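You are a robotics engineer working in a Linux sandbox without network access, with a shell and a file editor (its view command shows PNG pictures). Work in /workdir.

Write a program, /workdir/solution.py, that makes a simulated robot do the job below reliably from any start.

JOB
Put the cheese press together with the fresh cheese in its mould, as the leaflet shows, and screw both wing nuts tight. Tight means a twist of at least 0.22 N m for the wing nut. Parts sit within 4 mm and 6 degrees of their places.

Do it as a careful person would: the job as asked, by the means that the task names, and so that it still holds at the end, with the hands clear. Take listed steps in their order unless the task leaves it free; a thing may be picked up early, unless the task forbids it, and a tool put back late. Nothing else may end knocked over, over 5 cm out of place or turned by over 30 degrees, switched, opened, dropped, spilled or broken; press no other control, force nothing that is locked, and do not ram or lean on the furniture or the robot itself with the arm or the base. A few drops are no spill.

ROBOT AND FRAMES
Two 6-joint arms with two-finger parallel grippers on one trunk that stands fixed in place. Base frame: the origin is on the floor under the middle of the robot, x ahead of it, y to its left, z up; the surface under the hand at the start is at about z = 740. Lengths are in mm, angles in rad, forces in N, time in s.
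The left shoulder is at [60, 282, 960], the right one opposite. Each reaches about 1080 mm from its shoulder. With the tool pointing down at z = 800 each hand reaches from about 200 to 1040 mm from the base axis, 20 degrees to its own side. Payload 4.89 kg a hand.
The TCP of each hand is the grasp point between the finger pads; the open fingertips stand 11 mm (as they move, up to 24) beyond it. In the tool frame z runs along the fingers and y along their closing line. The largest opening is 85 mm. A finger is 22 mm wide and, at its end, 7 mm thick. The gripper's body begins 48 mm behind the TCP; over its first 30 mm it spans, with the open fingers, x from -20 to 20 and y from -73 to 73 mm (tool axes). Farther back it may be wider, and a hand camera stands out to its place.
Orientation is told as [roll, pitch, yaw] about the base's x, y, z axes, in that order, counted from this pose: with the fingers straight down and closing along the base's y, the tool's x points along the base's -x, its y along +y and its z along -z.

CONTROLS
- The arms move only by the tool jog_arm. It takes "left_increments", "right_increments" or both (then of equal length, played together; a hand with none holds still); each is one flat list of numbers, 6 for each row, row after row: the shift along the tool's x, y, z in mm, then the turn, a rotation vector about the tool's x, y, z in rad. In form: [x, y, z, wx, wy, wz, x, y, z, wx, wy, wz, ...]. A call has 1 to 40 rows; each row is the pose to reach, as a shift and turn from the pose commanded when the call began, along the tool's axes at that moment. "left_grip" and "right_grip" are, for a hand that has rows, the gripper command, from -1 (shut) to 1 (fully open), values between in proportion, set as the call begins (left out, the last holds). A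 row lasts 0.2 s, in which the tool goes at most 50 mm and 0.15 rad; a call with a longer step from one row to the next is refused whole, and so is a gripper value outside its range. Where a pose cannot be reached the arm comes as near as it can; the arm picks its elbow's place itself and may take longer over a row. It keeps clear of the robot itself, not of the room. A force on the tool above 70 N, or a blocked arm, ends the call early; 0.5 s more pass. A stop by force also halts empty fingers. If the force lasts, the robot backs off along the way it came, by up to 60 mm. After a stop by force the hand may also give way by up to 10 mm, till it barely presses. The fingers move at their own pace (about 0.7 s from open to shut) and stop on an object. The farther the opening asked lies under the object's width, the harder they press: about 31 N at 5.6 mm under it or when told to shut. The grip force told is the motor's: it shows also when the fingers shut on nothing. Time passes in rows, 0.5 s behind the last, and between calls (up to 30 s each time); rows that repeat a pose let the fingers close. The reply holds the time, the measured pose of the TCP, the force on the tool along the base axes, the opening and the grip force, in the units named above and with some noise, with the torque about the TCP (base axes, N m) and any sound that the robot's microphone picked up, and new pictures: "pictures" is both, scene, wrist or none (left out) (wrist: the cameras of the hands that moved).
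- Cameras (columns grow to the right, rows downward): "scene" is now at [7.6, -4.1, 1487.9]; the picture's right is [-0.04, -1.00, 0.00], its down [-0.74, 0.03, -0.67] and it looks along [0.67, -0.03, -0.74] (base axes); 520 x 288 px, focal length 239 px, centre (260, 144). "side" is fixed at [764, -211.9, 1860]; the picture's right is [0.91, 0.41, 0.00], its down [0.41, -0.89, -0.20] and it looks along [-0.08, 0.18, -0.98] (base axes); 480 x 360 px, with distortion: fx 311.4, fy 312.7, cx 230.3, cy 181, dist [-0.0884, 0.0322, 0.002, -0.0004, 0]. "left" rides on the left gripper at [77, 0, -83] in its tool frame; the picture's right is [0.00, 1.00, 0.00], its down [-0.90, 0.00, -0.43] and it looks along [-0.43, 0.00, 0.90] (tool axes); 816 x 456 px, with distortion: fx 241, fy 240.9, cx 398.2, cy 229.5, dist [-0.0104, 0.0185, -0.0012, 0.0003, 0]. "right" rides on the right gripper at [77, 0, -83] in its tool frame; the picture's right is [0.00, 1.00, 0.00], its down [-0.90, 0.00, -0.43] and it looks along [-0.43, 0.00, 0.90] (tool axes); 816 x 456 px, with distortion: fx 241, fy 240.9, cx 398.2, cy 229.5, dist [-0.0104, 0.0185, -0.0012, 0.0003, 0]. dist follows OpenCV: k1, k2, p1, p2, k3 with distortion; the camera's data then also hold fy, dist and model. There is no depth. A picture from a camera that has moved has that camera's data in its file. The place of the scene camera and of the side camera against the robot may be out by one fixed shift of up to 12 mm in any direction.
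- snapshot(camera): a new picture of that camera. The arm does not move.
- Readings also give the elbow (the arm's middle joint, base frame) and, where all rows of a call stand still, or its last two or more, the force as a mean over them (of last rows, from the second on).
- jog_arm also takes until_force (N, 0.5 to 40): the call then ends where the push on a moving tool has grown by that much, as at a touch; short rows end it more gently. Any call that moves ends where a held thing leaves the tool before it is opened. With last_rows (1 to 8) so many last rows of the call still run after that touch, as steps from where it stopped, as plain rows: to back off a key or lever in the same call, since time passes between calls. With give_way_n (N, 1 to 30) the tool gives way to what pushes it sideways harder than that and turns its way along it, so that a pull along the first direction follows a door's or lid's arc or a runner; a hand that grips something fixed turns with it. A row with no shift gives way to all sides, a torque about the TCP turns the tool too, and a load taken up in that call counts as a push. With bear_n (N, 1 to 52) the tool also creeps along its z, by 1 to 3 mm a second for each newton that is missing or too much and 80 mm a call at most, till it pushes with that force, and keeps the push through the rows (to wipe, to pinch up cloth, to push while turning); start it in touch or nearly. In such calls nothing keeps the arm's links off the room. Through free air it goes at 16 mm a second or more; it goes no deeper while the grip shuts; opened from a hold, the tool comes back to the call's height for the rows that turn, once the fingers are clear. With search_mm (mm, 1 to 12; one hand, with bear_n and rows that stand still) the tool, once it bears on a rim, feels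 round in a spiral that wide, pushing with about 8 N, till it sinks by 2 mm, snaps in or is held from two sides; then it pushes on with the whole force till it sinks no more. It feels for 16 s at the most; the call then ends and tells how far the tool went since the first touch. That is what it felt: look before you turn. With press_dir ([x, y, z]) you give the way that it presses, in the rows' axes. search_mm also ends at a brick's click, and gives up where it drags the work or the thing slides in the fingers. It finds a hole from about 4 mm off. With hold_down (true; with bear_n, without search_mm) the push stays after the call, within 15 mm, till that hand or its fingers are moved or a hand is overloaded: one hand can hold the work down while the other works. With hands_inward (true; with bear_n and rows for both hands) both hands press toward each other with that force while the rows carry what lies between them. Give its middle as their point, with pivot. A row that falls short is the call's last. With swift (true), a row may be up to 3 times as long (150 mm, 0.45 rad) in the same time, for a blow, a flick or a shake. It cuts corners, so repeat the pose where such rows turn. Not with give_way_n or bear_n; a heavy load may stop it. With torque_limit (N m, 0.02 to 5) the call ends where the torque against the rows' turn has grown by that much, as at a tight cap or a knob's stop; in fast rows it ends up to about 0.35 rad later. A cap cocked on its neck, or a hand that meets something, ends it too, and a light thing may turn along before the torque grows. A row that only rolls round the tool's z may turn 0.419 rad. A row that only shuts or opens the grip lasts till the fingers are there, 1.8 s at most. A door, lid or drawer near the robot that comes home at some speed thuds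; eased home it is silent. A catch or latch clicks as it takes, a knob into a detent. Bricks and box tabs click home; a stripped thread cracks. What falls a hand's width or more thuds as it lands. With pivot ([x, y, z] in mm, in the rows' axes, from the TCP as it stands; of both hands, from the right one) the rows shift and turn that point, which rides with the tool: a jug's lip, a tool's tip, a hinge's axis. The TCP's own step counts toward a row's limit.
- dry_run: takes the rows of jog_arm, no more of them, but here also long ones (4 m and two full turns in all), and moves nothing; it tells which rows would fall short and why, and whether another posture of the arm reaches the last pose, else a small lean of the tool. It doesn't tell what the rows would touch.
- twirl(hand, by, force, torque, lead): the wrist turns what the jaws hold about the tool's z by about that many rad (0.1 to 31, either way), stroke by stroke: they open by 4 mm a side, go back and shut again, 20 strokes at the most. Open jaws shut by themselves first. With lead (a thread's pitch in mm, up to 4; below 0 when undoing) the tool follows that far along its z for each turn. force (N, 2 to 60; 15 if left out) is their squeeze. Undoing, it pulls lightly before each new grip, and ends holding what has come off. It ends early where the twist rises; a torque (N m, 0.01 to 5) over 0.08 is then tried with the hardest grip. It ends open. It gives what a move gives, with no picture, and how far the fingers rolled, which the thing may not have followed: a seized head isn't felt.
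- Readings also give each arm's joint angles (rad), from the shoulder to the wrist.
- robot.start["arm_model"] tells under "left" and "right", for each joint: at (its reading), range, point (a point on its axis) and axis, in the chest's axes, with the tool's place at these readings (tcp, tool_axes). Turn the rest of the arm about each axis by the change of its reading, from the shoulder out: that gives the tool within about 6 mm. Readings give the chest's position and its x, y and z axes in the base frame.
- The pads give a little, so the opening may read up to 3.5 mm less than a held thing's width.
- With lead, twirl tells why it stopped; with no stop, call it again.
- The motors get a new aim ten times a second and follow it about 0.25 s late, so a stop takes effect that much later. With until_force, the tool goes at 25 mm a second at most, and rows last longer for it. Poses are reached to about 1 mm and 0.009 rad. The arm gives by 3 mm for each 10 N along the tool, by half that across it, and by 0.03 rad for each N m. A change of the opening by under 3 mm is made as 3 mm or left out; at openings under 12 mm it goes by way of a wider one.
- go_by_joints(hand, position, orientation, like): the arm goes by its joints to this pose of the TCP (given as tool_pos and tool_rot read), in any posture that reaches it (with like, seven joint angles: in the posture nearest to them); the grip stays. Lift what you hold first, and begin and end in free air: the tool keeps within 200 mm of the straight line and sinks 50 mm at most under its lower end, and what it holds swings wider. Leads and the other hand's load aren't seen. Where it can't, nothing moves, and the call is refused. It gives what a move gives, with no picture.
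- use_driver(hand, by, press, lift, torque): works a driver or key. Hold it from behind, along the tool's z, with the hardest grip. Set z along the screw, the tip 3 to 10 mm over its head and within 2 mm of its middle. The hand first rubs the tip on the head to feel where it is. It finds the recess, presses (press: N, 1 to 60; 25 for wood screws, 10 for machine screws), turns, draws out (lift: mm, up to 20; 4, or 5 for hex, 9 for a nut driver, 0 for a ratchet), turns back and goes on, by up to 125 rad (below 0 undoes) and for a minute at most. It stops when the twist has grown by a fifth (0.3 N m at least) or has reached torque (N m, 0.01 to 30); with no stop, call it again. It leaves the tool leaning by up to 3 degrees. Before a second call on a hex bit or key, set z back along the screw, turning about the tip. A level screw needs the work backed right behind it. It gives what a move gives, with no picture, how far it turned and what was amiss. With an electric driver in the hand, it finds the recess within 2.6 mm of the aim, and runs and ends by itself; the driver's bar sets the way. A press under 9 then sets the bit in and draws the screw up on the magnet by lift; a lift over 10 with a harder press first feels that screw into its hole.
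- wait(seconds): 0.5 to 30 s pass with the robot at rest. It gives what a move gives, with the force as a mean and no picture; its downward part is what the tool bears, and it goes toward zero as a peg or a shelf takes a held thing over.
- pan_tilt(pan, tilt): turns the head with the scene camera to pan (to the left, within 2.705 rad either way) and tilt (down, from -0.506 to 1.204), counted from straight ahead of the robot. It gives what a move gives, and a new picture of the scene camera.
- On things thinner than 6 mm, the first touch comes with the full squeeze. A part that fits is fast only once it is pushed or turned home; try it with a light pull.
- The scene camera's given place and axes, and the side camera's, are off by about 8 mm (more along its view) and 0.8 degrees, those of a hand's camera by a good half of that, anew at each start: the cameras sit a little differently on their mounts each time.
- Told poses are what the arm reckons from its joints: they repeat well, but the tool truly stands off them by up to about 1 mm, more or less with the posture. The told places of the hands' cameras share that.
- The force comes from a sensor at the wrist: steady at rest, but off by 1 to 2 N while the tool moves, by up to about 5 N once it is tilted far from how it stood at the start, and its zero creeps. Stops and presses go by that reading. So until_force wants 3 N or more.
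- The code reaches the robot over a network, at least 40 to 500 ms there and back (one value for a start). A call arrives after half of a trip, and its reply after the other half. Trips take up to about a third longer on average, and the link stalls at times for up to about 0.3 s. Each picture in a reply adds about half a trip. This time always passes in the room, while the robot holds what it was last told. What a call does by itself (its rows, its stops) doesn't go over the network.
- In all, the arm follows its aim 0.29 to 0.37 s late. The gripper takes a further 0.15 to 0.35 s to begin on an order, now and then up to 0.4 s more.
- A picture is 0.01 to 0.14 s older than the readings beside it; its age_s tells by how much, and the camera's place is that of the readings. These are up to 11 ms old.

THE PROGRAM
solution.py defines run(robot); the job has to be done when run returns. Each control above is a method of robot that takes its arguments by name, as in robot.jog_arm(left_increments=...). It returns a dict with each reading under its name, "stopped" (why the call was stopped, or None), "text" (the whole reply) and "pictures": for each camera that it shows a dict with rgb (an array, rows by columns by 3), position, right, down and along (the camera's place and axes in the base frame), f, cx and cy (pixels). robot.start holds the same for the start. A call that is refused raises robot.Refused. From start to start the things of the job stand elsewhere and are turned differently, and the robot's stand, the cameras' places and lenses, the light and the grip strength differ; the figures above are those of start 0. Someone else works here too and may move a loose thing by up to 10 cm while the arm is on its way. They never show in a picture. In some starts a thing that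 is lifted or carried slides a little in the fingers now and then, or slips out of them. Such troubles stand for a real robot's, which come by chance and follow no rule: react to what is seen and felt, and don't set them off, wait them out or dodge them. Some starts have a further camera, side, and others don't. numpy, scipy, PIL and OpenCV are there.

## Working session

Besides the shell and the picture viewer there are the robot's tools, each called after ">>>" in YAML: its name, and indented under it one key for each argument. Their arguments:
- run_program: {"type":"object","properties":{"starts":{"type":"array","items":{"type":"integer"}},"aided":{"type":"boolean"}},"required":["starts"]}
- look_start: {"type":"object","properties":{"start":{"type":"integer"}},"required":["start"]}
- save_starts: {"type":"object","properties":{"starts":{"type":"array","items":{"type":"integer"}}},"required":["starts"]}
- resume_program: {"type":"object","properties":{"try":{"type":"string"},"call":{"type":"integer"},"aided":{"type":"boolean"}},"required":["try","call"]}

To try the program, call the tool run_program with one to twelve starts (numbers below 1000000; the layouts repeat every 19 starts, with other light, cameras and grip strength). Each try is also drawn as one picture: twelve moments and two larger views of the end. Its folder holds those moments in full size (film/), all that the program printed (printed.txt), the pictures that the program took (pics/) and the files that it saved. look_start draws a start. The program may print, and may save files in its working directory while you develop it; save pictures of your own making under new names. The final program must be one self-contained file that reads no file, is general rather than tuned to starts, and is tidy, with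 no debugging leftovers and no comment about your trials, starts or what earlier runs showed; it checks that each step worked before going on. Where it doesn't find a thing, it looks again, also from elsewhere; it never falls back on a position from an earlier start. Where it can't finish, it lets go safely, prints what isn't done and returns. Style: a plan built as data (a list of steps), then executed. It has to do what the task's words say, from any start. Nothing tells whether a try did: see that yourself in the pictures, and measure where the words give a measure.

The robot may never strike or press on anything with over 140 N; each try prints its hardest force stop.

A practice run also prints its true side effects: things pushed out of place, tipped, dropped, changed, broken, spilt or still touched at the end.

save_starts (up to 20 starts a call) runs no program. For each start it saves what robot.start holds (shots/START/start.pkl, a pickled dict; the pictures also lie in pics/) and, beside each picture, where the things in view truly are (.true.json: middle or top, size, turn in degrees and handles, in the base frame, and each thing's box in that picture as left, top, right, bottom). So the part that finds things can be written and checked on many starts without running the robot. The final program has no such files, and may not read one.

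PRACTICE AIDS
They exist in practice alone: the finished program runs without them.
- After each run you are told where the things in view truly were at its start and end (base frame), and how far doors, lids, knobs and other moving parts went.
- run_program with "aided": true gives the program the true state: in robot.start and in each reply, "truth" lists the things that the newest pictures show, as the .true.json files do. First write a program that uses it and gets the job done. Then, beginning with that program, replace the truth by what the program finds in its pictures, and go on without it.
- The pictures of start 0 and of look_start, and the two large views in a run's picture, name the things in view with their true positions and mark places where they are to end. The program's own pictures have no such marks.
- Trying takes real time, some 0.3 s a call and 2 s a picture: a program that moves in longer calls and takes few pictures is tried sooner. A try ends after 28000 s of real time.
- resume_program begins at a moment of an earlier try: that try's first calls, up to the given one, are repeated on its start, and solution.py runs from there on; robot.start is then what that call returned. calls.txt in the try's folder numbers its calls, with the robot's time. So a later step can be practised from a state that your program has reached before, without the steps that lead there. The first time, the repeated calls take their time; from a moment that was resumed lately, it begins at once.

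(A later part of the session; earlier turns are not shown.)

View /workdir/v/a.png

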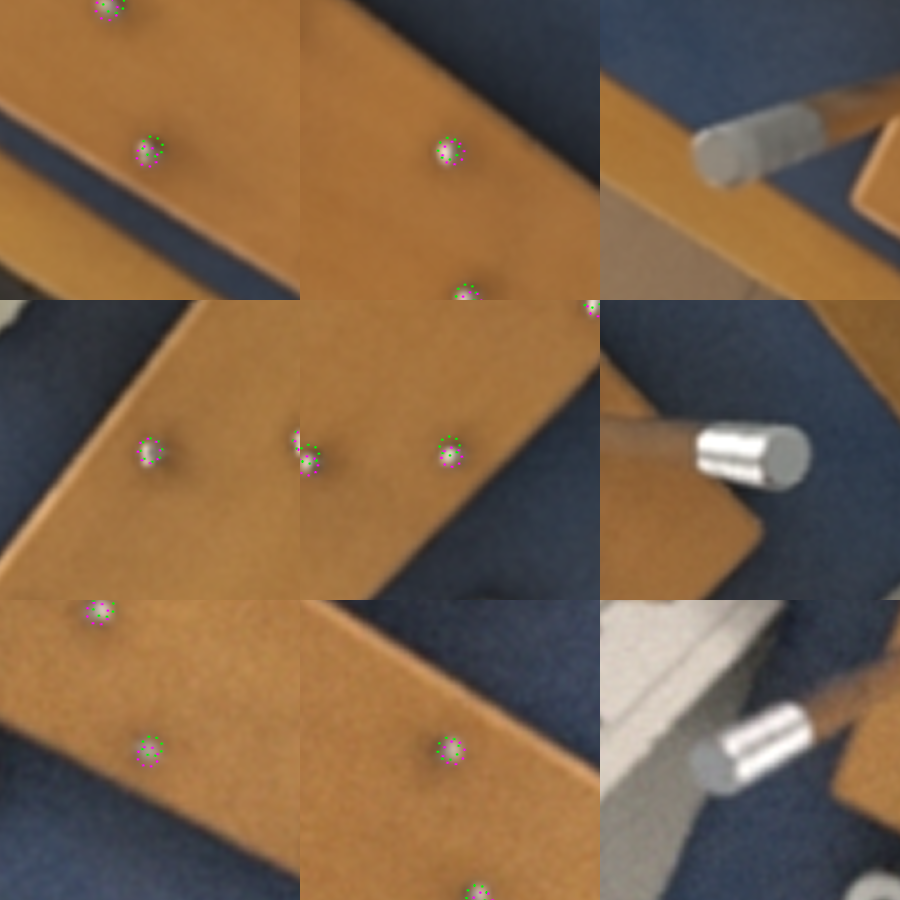

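```bash
cd /workdir; ls; ls src dev runs; wc -l src/*.py
```

```text
__pycache__
dev
pics
runs
shots
show.py
solution.py
src
start0
v
dev:
L.py
R.py
ba.py
c1.py
c2.py
c3.py
cal0.pkl
cals.pkl
camu.py
col1.py
d1.py
d2.py
d3.py
d4.py
e1.py
e10.py
e11.py
e2.py
e3.py
e4.py
e5.py
e6.py
e7.py
e8.py
e9.py
f1.py
f2.py
fake.py
hook.py
lib0.py
lib1.py
m1.py
m2.py
m3.py
mk.sh
mont.py
p1.py
p2.py
plot.py
s1.py
t1.py
t2.py
t3.py
tables.pkl
tr.py
v1.py
world19.pkl
world20.pkl
world21.pkl
world23.pkl
world24.pkl
world25.pkl
world26.pkl
world28.pkl
world32.pkl
world33.pkl
world36.pkl
x1.py

runs:
002_start0
003_start0
004_start0
005_start0
006_start0
007_start0
008_start0
009_start0
010_start0
011_start0
012_start0
013_start0
014_start0
015_start0
016_start0
017_start0
018_start0
019_start20
019_start21
019_start24
019_start26
020_start19
020_start23
020_start25
020_start28
020_start32
020_start33
020_start36
021_start38
021_start40
021_start48

src:
a_geom.py
b_arm.py
c_parts.py
d_view.py
d_w_fit.py
d_x_find.py
e_hand.py
f_grip.py
g_bench.py
h_job.py
  152 src/a_geom.py
   71 src/b_arm.py
  196 src/c_parts.py
  174 src/d_view.py
  133 src/d_w_fit.py
  127 src/d_x_find.py
  180 src/e_hand.py
  162 src/f_grip.py
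  229 src/g_bench.py
  188 src/h_job.py
 1612 total
```

```bash
cd /workdir; cat src/a_geom.py src/b_arm.py src/c_parts.py
```

```text
"""Puts the cheese press together round the fresh cheese and screws both wing nuts tight.

Lengths are in mm, angles in rad, forces in N; places are in the robot's base frame unless a name says otherwise.
"""
import itertools
import math
from dataclasses import dataclass, field, replace
from functools import cached_property

import cv2
import numpy as np
from scipy.optimize import least_squares
from scipy.spatial.transform import Rotation

PI = math.pi
rad = math.radians
UP = np.array([0.0, 0.0, 1.0])
TOOL_DOWN = np.diag([-1.0, 1.0, -1.0])
HANDS = ("left", "right")


class Trouble(Exception):
    """A step did not work out; it may be tried again."""


# ---------------------------------------------------------------- poses

def vec(*values):
    return np.array(values, float)


def unit(v):
    return v / np.maximum(np.linalg.norm(v, axis=-1, keepdims=True), 1e-12)


def wrap(angle, period=2 * PI):
    return (angle + period / 2) % period - period / 2


def heading(angle):
    return vec(math.cos(angle), math.sin(angle), 0)


def turn(rotvec):
    return Rotation.from_rotvec(rotvec).as_matrix()


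def rotvec(matrix):
    return Rotation.from_matrix(matrix).as_rotvec()


@dataclass(frozen=True)
class Pose:
    """A place p and axes R (the columns); `a @ b` chains poses and `a(points)` carries points along."""
    p: np.ndarray
    R: np.ndarray = field(default_factory=lambda: np.eye(3))

    def __matmul__(self, other):
        return Pose(self.p + self.R @ other.p, self.R @ other.R)

    def __call__(self, points):
        return np.asarray(points, float) @ self.R.T + self.p

    @property
    def inv(self):
        return Pose(-self.R.T @ self.p, self.R.T)

    @property
    def yaw(self):
        return math.atan2(self.R[1, 0], self.R[0, 0])

    @property
    def lean(self):
        return math.acos(np.clip(self.R[2, 2], -1, 1))

    def moved(self, shift):
        return Pose(self.p + shift, self.R)


def flat_pose(x, y, z, yaw=0.0):
    return Pose(vec(x, y, z), turn(UP * yaw))


def tool_axes(yaw, tilt):
    """Fingers down and the camera looking toward `yaw`; a tilt over 0 leans the hand that way, camera on top."""
    yaw, tilt = np.broadcast_arrays(yaw, tilt)
    return Rotation.from_euler("ZY", np.stack([yaw, tilt], -1)).as_matrix() @ TOOL_DOWN


def tool_pose(q):
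    """The pose of a stance q = (x, y, z, yaw, tilt)."""
    return Pose(np.array(q[:3], float), tool_axes(q[3], q[4]))


def stance_of(pose):
    """The stance nearest to a pose whose closing line is about level."""
    yaw = math.atan2(-pose.R[0, 1], pose.R[1, 1])
    return vec(*pose.p, yaw, math.atan2(-pose.R[:, 2] @ heading(yaw), -pose.R[2, 2]))


def raised(q, height):
    return q + vec(0, 0, height, 0, 0)


def subdivide(stances, step, angle):
    """The stances of a polyline, filled in so that no step is longer or turns more than this."""
    stances = np.asarray(stances, float)
    out = [stances[:1]]
    for a, b in zip(stances, stances[1:]):
        n = math.ceil(max(np.linalg.norm((b - a)[:3]) / step, np.linalg.norm((b - a)[3:]) / angle) - 1e-9)
        out.append(np.linspace(a, b, max(n, 1) + 1)[1:])
    return np.vstack(out)


@dataclass(frozen=True)
class Block:
    """An obstacle: a box whose upright edges may be rounded, up to a cylinder."""
    pose: Pose
    half: np.ndarray
    rounding: float = 0.0

    def distance(self, points):
        q = np.abs(self.pose.inv(points)) - self.half + (self.rounding, self.rounding, 0)
        x, y, z = q[..., 0], q[..., 1], q[..., 2]
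        side = np.hypot(np.maximum(x, 0), np.maximum(y, 0)) + np.minimum(np.maximum(x, y), 0) - self.rounding
        return np.hypot(np.maximum(side, 0), np.maximum(z, 0)) + np.minimum(np.maximum(side, z), 0)

    def at(self, pose):
        return replace(self, pose=pose @ self.pose)


def box(xs, ys, zs):
    limits = np.array([xs, ys, zs], float)
    return Block(Pose(limits.mean(1)), np.ptp(limits, axis=1) / 2)


def drum(radius, zs, x=0.0, y=0.0):
    return replace(box((x - radius, x + radius), (y - radius, y + radius), zs), rounding=radius)


def gaps(centres, radii, blocks, far=80.0):
    """How far each ball is from the nearest block, up to `far`."""
    points = centres.reshape(-1, 3)
    radii = np.broadcast_to(radii, centres.shape[:-1]).ravel()
    gap = np.full(len(points), far)
    x, y, z = (np.ascontiguousarray(c) for c in points.T)
    for block in blocks:
        (cx, cy, cz), (ex, ey, ez) = block.pose.p, np.abs(block.pose.R) @ block.half + far
        near = np.flatnonzero(np.abs(z - cz) < ez + radii)
        near = near[(np.abs(x[near] - cx) < ex + radii[near]) & (np.abs(y[near] - cy) < ey + radii[near])]
        gap[near] = np.minimum(gap[near], block.distance(points[near]) - radii[near])
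    return gap.reshape(centres.shape[:-1])


# ---------------------------------------------------------------- the arm's build

SHOULDER = vec(60, -420, 960)  # of the right arm; the left one is its mirror image
UPPER_ARM, FOREARM, WRIST_LINK, SIDESTEP, WRIST_TO_TCP = 425.0, 392.0, 100.0, 134.0, 242.0
JOINT_RANGE = np.array([(-2.9, 2.9), (-1.6, 1.9), (0.3, 2.8), (-1.1, 4.7), (0.45, 2.7), (-2.98, 2.98)])
PALM = 48.0
FULL_OPENING = 85.0


def fingertip(opening):
    """How far the fingertips stand beyond the TCP; their linkage swings them out as they close."""
    return 11 + 0.94 * (math.sqrt(57.15 ** 2 - (opening / 2 - 5) ** 2) - 43.1)


def hand_balls(opening):
    """Balls (x, y, z, radius) that fill the gripper, its camera and the last joint, in the tool frame."""
    tip, pad = fingertip(opening), opening / 2
    finger = []
    for back in (3.5, 9, 15, 22, 29, 36):
        r = 3.3 + back / 12
        finger += [(x * (11 - r), pad + r, tip - back, r) for x in (-1, 0, 1)]
    knuckle, joint = vec(pad + 8, tip - 45), vec(pad + 23, tip - 51)
    for x in (-11, 11):
        finger += [(x, *(knuckle + s * (vec(13, -77) - knuckle)), 9) for s in (0, 0.3, 0.6)]
    finger += [(x, *joint, 9) for x in (-5, 5)]
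    finger += [(0, *(joint + s * (vec(58, -84 + (85 - opening) / 4) - joint)), 14) for s in (0.5, 1)]
    finger += [(0, 18, -68, 20), (0, 40, -80, 18), (-40, 8, -101, 24)]
    middle = [(0, 0, -68, 20), (0, 0, -95, 40), (0, 0, -125, 40), (52, 0, -105, 20), (80, 0, -100, 23)]
    middle += [(0, 0, z, 44) for z in (-160, -200, -240, -268)]
    return np.vstack([finger, np.array(finger) * (1, -1, 1, 1), middle])


def arm_posture(side, stances):
    """For each stance: the six joint angles, and balls (centres, radii) that fill the arm up to the wrist."""
    flip = -1.0 if side == "left" else 1.0
    mirror = vec(1, flip, 1)
    R = tool_axes(stances[:, 3] * flip, stances[:, 4])
    x, z = R[:, :, 0], R[:, :, 2]
    wrist = stances[:, :3] * mirror - WRIST_TO_TCP * z - SHOULDER
    q1 = np.arctan2(wrist[:, 1], wrist[:, 0]) - np.arcsin(SIDESTEP / np.hypot(*wrist.T[:2]).clip(SIDESTEP))
    out = np.stack([np.cos(q1), np.sin(q1), 0 * q1], -1)
    across = np.cross(UP, out)
    link = unit(np.cross(z, across))
    fore_end = wrist - WRIST_LINK * link - SIDESTEP * across
    ahead, high = (fore_end * out).sum(1), fore_end[:, 2]
    q4 = np.arccos(((ahead ** 2 + high ** 2 - UPPER_ARM ** 2 - FOREARM ** 2) / (2 * UPPER_ARM * FOREARM)).clip(-1, 1))
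    q2 = np.arctan2(ahead, high) - np.arctan2(FOREARM * np.sin(q4), UPPER_ARM + FOREARM * np.cos(q4))
    q5 = q2 + q4 + np.arctan2(link[:, 2], (link * out).sum(1))
    q6 = np.arccos((z * across).sum(1).clip(-1, 1))
    q7 = np.arctan2((x * np.cross(link, z)).sum(1), -(x * link).sum(1))
    elbow = UPPER_ARM * (out * np.sin(q2)[:, None] + UP * np.cos(q2)[:, None])
    balls = [(wrist - d * link, 44) for d in (50, 95, 128)]
    balls += [(fore_end + d * across, 46) for d in (-22, 20, 60, 100)]
    balls += [(elbow + s * (fore_end - elbow) + 7 * across, 44) for s in np.linspace(0.1, 0.9, 9)]
    balls += [(elbow + d * across, 64) for d in (0, 70, 145)]
    balls += [(s * elbow + 138 * across, 58) for s in (0.25, 0.45, 0.65, 0.85)]
    centres = (np.stack([c for c, _ in balls], 1) + SHOULDER) * mirror
    return np.stack([q1, q2, q4, q5, q6, q7], -1), centres, np.array([r for _, r in balls], float)


def within_reach(joints):
    return ((joints > JOINT_RANGE[:, 0]) & (joints < JOINT_RANGE[:, 1])).all(-1)


def wound(side, q):
    """The same stance, with its yaw counted so that the last joint gets there within its range."""
    joints = arm_posture(side, q[None])[0][0]
    near = (joints[0] - joints[5]) * (-1 if side == "left" else 1)
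    return vec(*q[:3], near + wrap(q[3] - near), q[4])


# ---------------------------------------------------------------- the parts, each with its origin under its middle

class Solid:
    """A convex prism or cone stump: the outline `low` at the bottom and `high` at the top, anticlockwise."""

    def __init__(self, low, high, smooth=False):
        self.corners = np.vstack([low, high])
        next_low, next_high = np.roll(low, -1, 0), np.roll(high, -1, 0)
        sides = unit(np.cross(next_low - low, high - low))
        top = np.tile(unit(np.cross(high[1] - high[0], high[2] - high[1])), (len(low), 1))
        self.normals = np.vstack([sides, top[:1], -top[:1]])
        self.offsets = (self.normals * np.vstack([low, high[:1], low[:1]])).sum(1)
        self.starts, self.ends = np.vstack([low, high, low]), np.vstack([next_low, next_high, high])
        self.face_a, self.face_b = np.vstack([sides] * 3), np.vstack([-top, top, np.roll(sides, 1, 0)])
        self.sharp = np.repeat([True, True, not smooth], len(low))

    def hides(self, points, eye):
        """Which of the points lie behind or inside this solid, seen from the eye."""
        depth = self.offsets - points @ self.normals.T - 0.3
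        rate = (eye - points) @ self.normals.T
        cross = depth / np.where(np.abs(rate) < 1e-9, 1e-9, rate)
        return np.where(rate < 0, cross, 0).max(1, initial=0) < np.where(rate < 0, 1, cross).min(1, initial=1)


def circle(radius, z, x=0.0):
    angles = np.linspace(0, 2 * PI, int(np.clip(12 + radius, 16, 44)), endpoint=False)
    return np.stack([x + radius * np.cos(angles), radius * np.sin(angles), z + 0 * angles], -1)


def rectangle(half_x, half_y, z):
    return np.array([(half_x, -half_y, z), (half_x, half_y, z), (-half_x, half_y, z), (-half_x, -half_y, z)], float)


def rounded_square(half, corner, z):
    return np.array([(half - corner) * math.sqrt(2) * heading(PI / 4 + k * PI / 2) + corner * heading((k + s) * PI / 2) + UP * z
                     for k in range(4) for s in (0, 1 / 3, 2 / 3, 1)])


def cylinder(radius, z0, z1, x=0.0, top_radius=None):
    low = circle(radius, z0)
    high = low * ((top_radius or radius) / radius) * (1, 1, 0) + UP * z1
    return Solid(low + (x, 0, 0), high + (x, 0, 0), smooth=True)


def slab(half_x, half_y, z0, z1):
    return Solid(rectangle(half_x, half_y, z0), rectangle(half_x, half_y, z1))


def wing(side):
    outline = np.array([(0, 8, 1), (0, 8, 14), (0, 12, 24), (0, 19.5, 24), (0, 21.5, 22), (0, 21.5, 8.3)])
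    return Solid(*((outline + (x, 0, 0)) * (side, side, 1) for x in (2, -2)))


@dataclass(eq=False)
class Kind:
    name: str
    half: tuple          # half length, half width
    height: float
    colour: tuple        # its red and blue hue (see View.hues), their spreads, its least and most light
    symmetry: float = 0  # the turn about its axis after which it looks the same; 0 for round things
    solids: list = None
    marks: list = ()     # closed outlines on its upper faces, such as holes
    blocks: list = None  # the room it takes up

    def __post_init__(self):
        (a, b), h = self.half, self.height
        self.solids = self.solids or [slab(a, b, 0, h) if self.symmetry else cylinder(a, 0, h)]
        self.blocks = self.blocks or [box((-a, a), (-b, b), (0, h)) if self.symmetry else drum(a, (0, h))]
        self.middle = UP * h / 2
        self.radius = math.hypot(a, b) if self.symmetry else a
        self.extent = max(np.linalg.norm(solid.corners - self.middle, axis=1).max() for solid in self.solids)

    def resting(self, pitch, under=0.0):
        """Its pose when it rests pitched by so much, its middle over the origin."""
        R = turn((0, pitch, 0))
        low = min(((solid.corners - self.middle) @ R[2]).min() for solid in self.solids)
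        return Pose(UP * (under - low) - R @ self.middle, R)

    def balls(self):
        """Balls (x, y, z, radius) round the part, for carrying it clear of other things."""
        (a, b), h = self.half, self.height
        r = min(a, b, h / 2, 12)
        spread = [np.linspace(-(s - r), s - r, math.ceil(2 * (s - r) / r) + 1) for s in (a, b, h / 2)]
        points = np.array(list(itertools.product(*spread)))
        if not self.symmetry:
            points[:, :2] *= np.minimum(1, (a - r + 1e-6) / (np.hypot(*points.T[:2]) + 1e-6))[:, None]
        return np.c_[points + self.middle, np.full(len(points), r * 1.2)]


RODS, ROD_TOP = (-85.0, 85.0), 237.0

WOOD = (0.32, -0.49, 0.13, 0.2, 4.2, 5.3)
WHITE = (0.0, 0.0, 0.08, 0.08, 4.2, 6.0)
STEEL = (-0.01, 0.04, 0.09, 0.1, 4.0, 6.0)

BASE = Kind("press base", (110, 75), 28, WOOD, PI, blocks=[box((-110, 110), (-75, 75), (0, 39))])
SHAFTS = Kind("rods", (89, 4), ROD_TOP, STEEL, PI, solids=[cylinder(5.5, 28, 214, x) for x in RODS],
              blocks=[drum(4, (0, ROD_TOP), x) for x in RODS])
ROD_ENDS = replace(SHAFTS, name="rod ends", solids=[cylinder(4, 208, ROD_TOP - 0.5, x) for x in RODS])
TRAY = Kind("whey tray", (55.5, 55.5), 20, STEEL, PI / 2,
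            solids=[Solid(rounded_square(54, 7.5, 0), rounded_square(54.5, 7.5, 20), smooth=True)])
STRAINER = Kind("strainer", (38.5, 38.5), 18, (0.22, -1.05, 0.16, 0.4, 4.0, 5.5),
                solids=[cylinder(38.4, 0, 17.3)], marks=[circle(34.6, 17.3)])
MOULD = Kind("mould", (34, 34), 64, (0.0, 0.0, 0.1, 0.12, 3.0, 6.0), solids=[cylinder(34, 0, 63.3)], marks=[circle(30.8, 63.3)])
CHEESE = Kind("cheese", (28.5, 28.5), 42, (0.025, -0.09, 0.07, 0.09, 4.5, 6.0), solids=[cylinder(28, 0, 41)])
FOLLOWER = Kind("follower", (30, 30), 34, (-0.53, -0.36, 0.22, 0.24, 3.7, 5.2),
                solids=[cylinder(29.8, 0, 9.5), cylinder(8.8, 9.5, 33)], blocks=[drum(30, (0, 10)), drum(9, (0, 34))])
PUSHER = Kind("pusher block", (20, 20), 46, (0.31, -0.16, 0.17, 0.17, 3.0, 4.4),
              solids=[cylinder(19.8, 0, 45.7)], marks=[circle(9.6, 45.7)])
BAR = Kind("bar", (105, 18), 18, WOOD, PI, solids=[slab(104.8, 17.8, 0, 17)], marks=[circle(4.7, 17.5, x) for x in RODS])
SPACER = Kind("spacer", (13, 13), 14, WHITE, solids=[cylinder(13.1, 0, 13.5)], marks=[circle(4.5, 13.5)])
SPRING = Kind("spring", (9.5, 9.5), 38, (0.01, 0.0, 0.13, 0.17, 3.6, 6.0), solids=[cylinder(9.2, 0, 36.5)], marks=[circle(6.7, 36.5)])
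COLLAR = Kind("collar", (13, 13), 8, (0.22, -0.8, 0.15, 0.28, 3.8, 5.2),
              solids=[cylinder(12, 0, 7, top_radius=13.1)], marks=[circle(4.5, 7)])
NUT = Kind("wing nut", (9.5, 21.5), 24, (0.95, -0.02, 0.42, 0.22, 3.0, 4.8), PI,
           solids=[cylinder(9.3, 0, 14.5), wing(1), wing(-1)])
BOARD = Kind("board", (42.5, 42.5), 10, (0.24, -0.38, 0.13, 0.2, 4.4, 5.5), PI / 2)


@dataclass(eq=False)
class Thing:
    kind: Kind
    pose: Pose
    fitted: bool = False  # put in its place in the press

    @property
    def centre(self):
        return self.pose(self.kind.middle)

    def blocks(self):
        return [block.at(self.pose) for block in self.kind.blocks]

    def overlaps(self, other):
        balls = self.kind.balls()
        return gaps(self.pose(balls[:, :3]), 0.3 * balls[:, 3], other.blocks()).min() < 0

    def may_hide(self, other, eye):
        a, b = self.centre - eye, other.centre - eye
        spans = sum(math.atan2(t.kind.extent, np.linalg.norm(v)) for t, v in ((self, a), (other, b)))
        return unit(a) @ unit(b) > math.cos(1.3 * spans)


# ---------------------------------------------------------------- the work place, counted from the middle of the mat

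TABLE_Z = 740.0
MAT_HALF, TABLE_HALF = vec(196.5, 490.5), vec(228.5, 522.5)
MAT_COLOUR, FRAME_COLOUR = vec(62, 73, 97), vec(163, 122, 71)
MAT = Kind("mat", MAT_HALF, 0, (-0.17, 0.27, 0.13, 0.13, 3.7, 4.8), PI, solids=[slab(*MAT_HALF, -0.1, 0)])
SHEET = Pose(vec(0, 0, 0), turn((0, rad(30.5), 0))) @ Pose(vec(1, 0, 154.5))
LEAFLET = Kind("leaflet", (80, 213.5), 266, (0.02, -0.03, 0.1, 0.1, 4.4, 6.0), 2 * PI,
               solids=[Solid(*(SHEET(rectangle(1, 213.5, z)) for z in (-154.5, 154.5)))],
               blocks=[Block(SHEET, vec(1, 213.5, 154.5))] + [box((0.6 * z, 200), (-214, 214), (0, z)) for z in (15, 65, 125, 220)])
TOP = box((-229, 229), (-523, 523), (-60, 0))
ROOM = [box((238, 500), (-800, 1200), (-740, 1500)),      # back wall
        box((-1500, 500), (-800, -535), (-740, 1500)),    # side wall with the door
        drum(28, (208, 264), -330, -520),                 # door knob
        box((-600, 229), (535, 1200), (-60, 0)),          # the next table
        box((-450, 229), (590, 1200), (0, 110)),          # what lies on it
        box((-20, 229), (680, 1200), (0, 280))]           # its leaflet
UNSEEN = box((-229, 229), (-523, 523), (0, 275))          # nothing on the table stands higher


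@dataclass
class World:
    """What is known of the table and the things on it."""
    table: Pose = None
    things: list = field(default_factory=list)
    surveyed: bool = False

    def blocks(self, without=(), table=True):
        blocks = [block.at(self.table) for block in ROOM + table * ([TOP] if self.surveyed else [TOP, UNSEEN])]
        return blocks + [block for thing in self.besides(*without) for block in thing.blocks()]

    def every(self, *kinds):
        return [thing for thing in self.things if thing.kind in kinds]

    def besides(self, *things):
        return [thing for thing in self.things if thing not in things]

    def the(self, kind):
        return self.every(kind)[0]

    def under(self, pose, kind):
        """What a part with this pose stands on or in, and the fingers may therefore come near to."""
        base = self.the(BASE)
        if base.blocks()[0].distance(vec(*pose(kind.middle)[:2], base.centre[2])) < 0:
            return [thing for thing in self.things if thing.fitted and thing.kind not in (SHAFTS, ROD_ENDS)]
        return self.every(BOARD) if kind is CHEESE else []

    def place(self, thing, pose):
        """Gives the thing a new pose; the base takes along all that has been fitted to it."""
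        change = pose @ thing.pose.inv
        for moved in [other for other in self.things if other.fitted] if thing.kind is BASE else [thing]:
            moved.pose = change @ moved.pose
```

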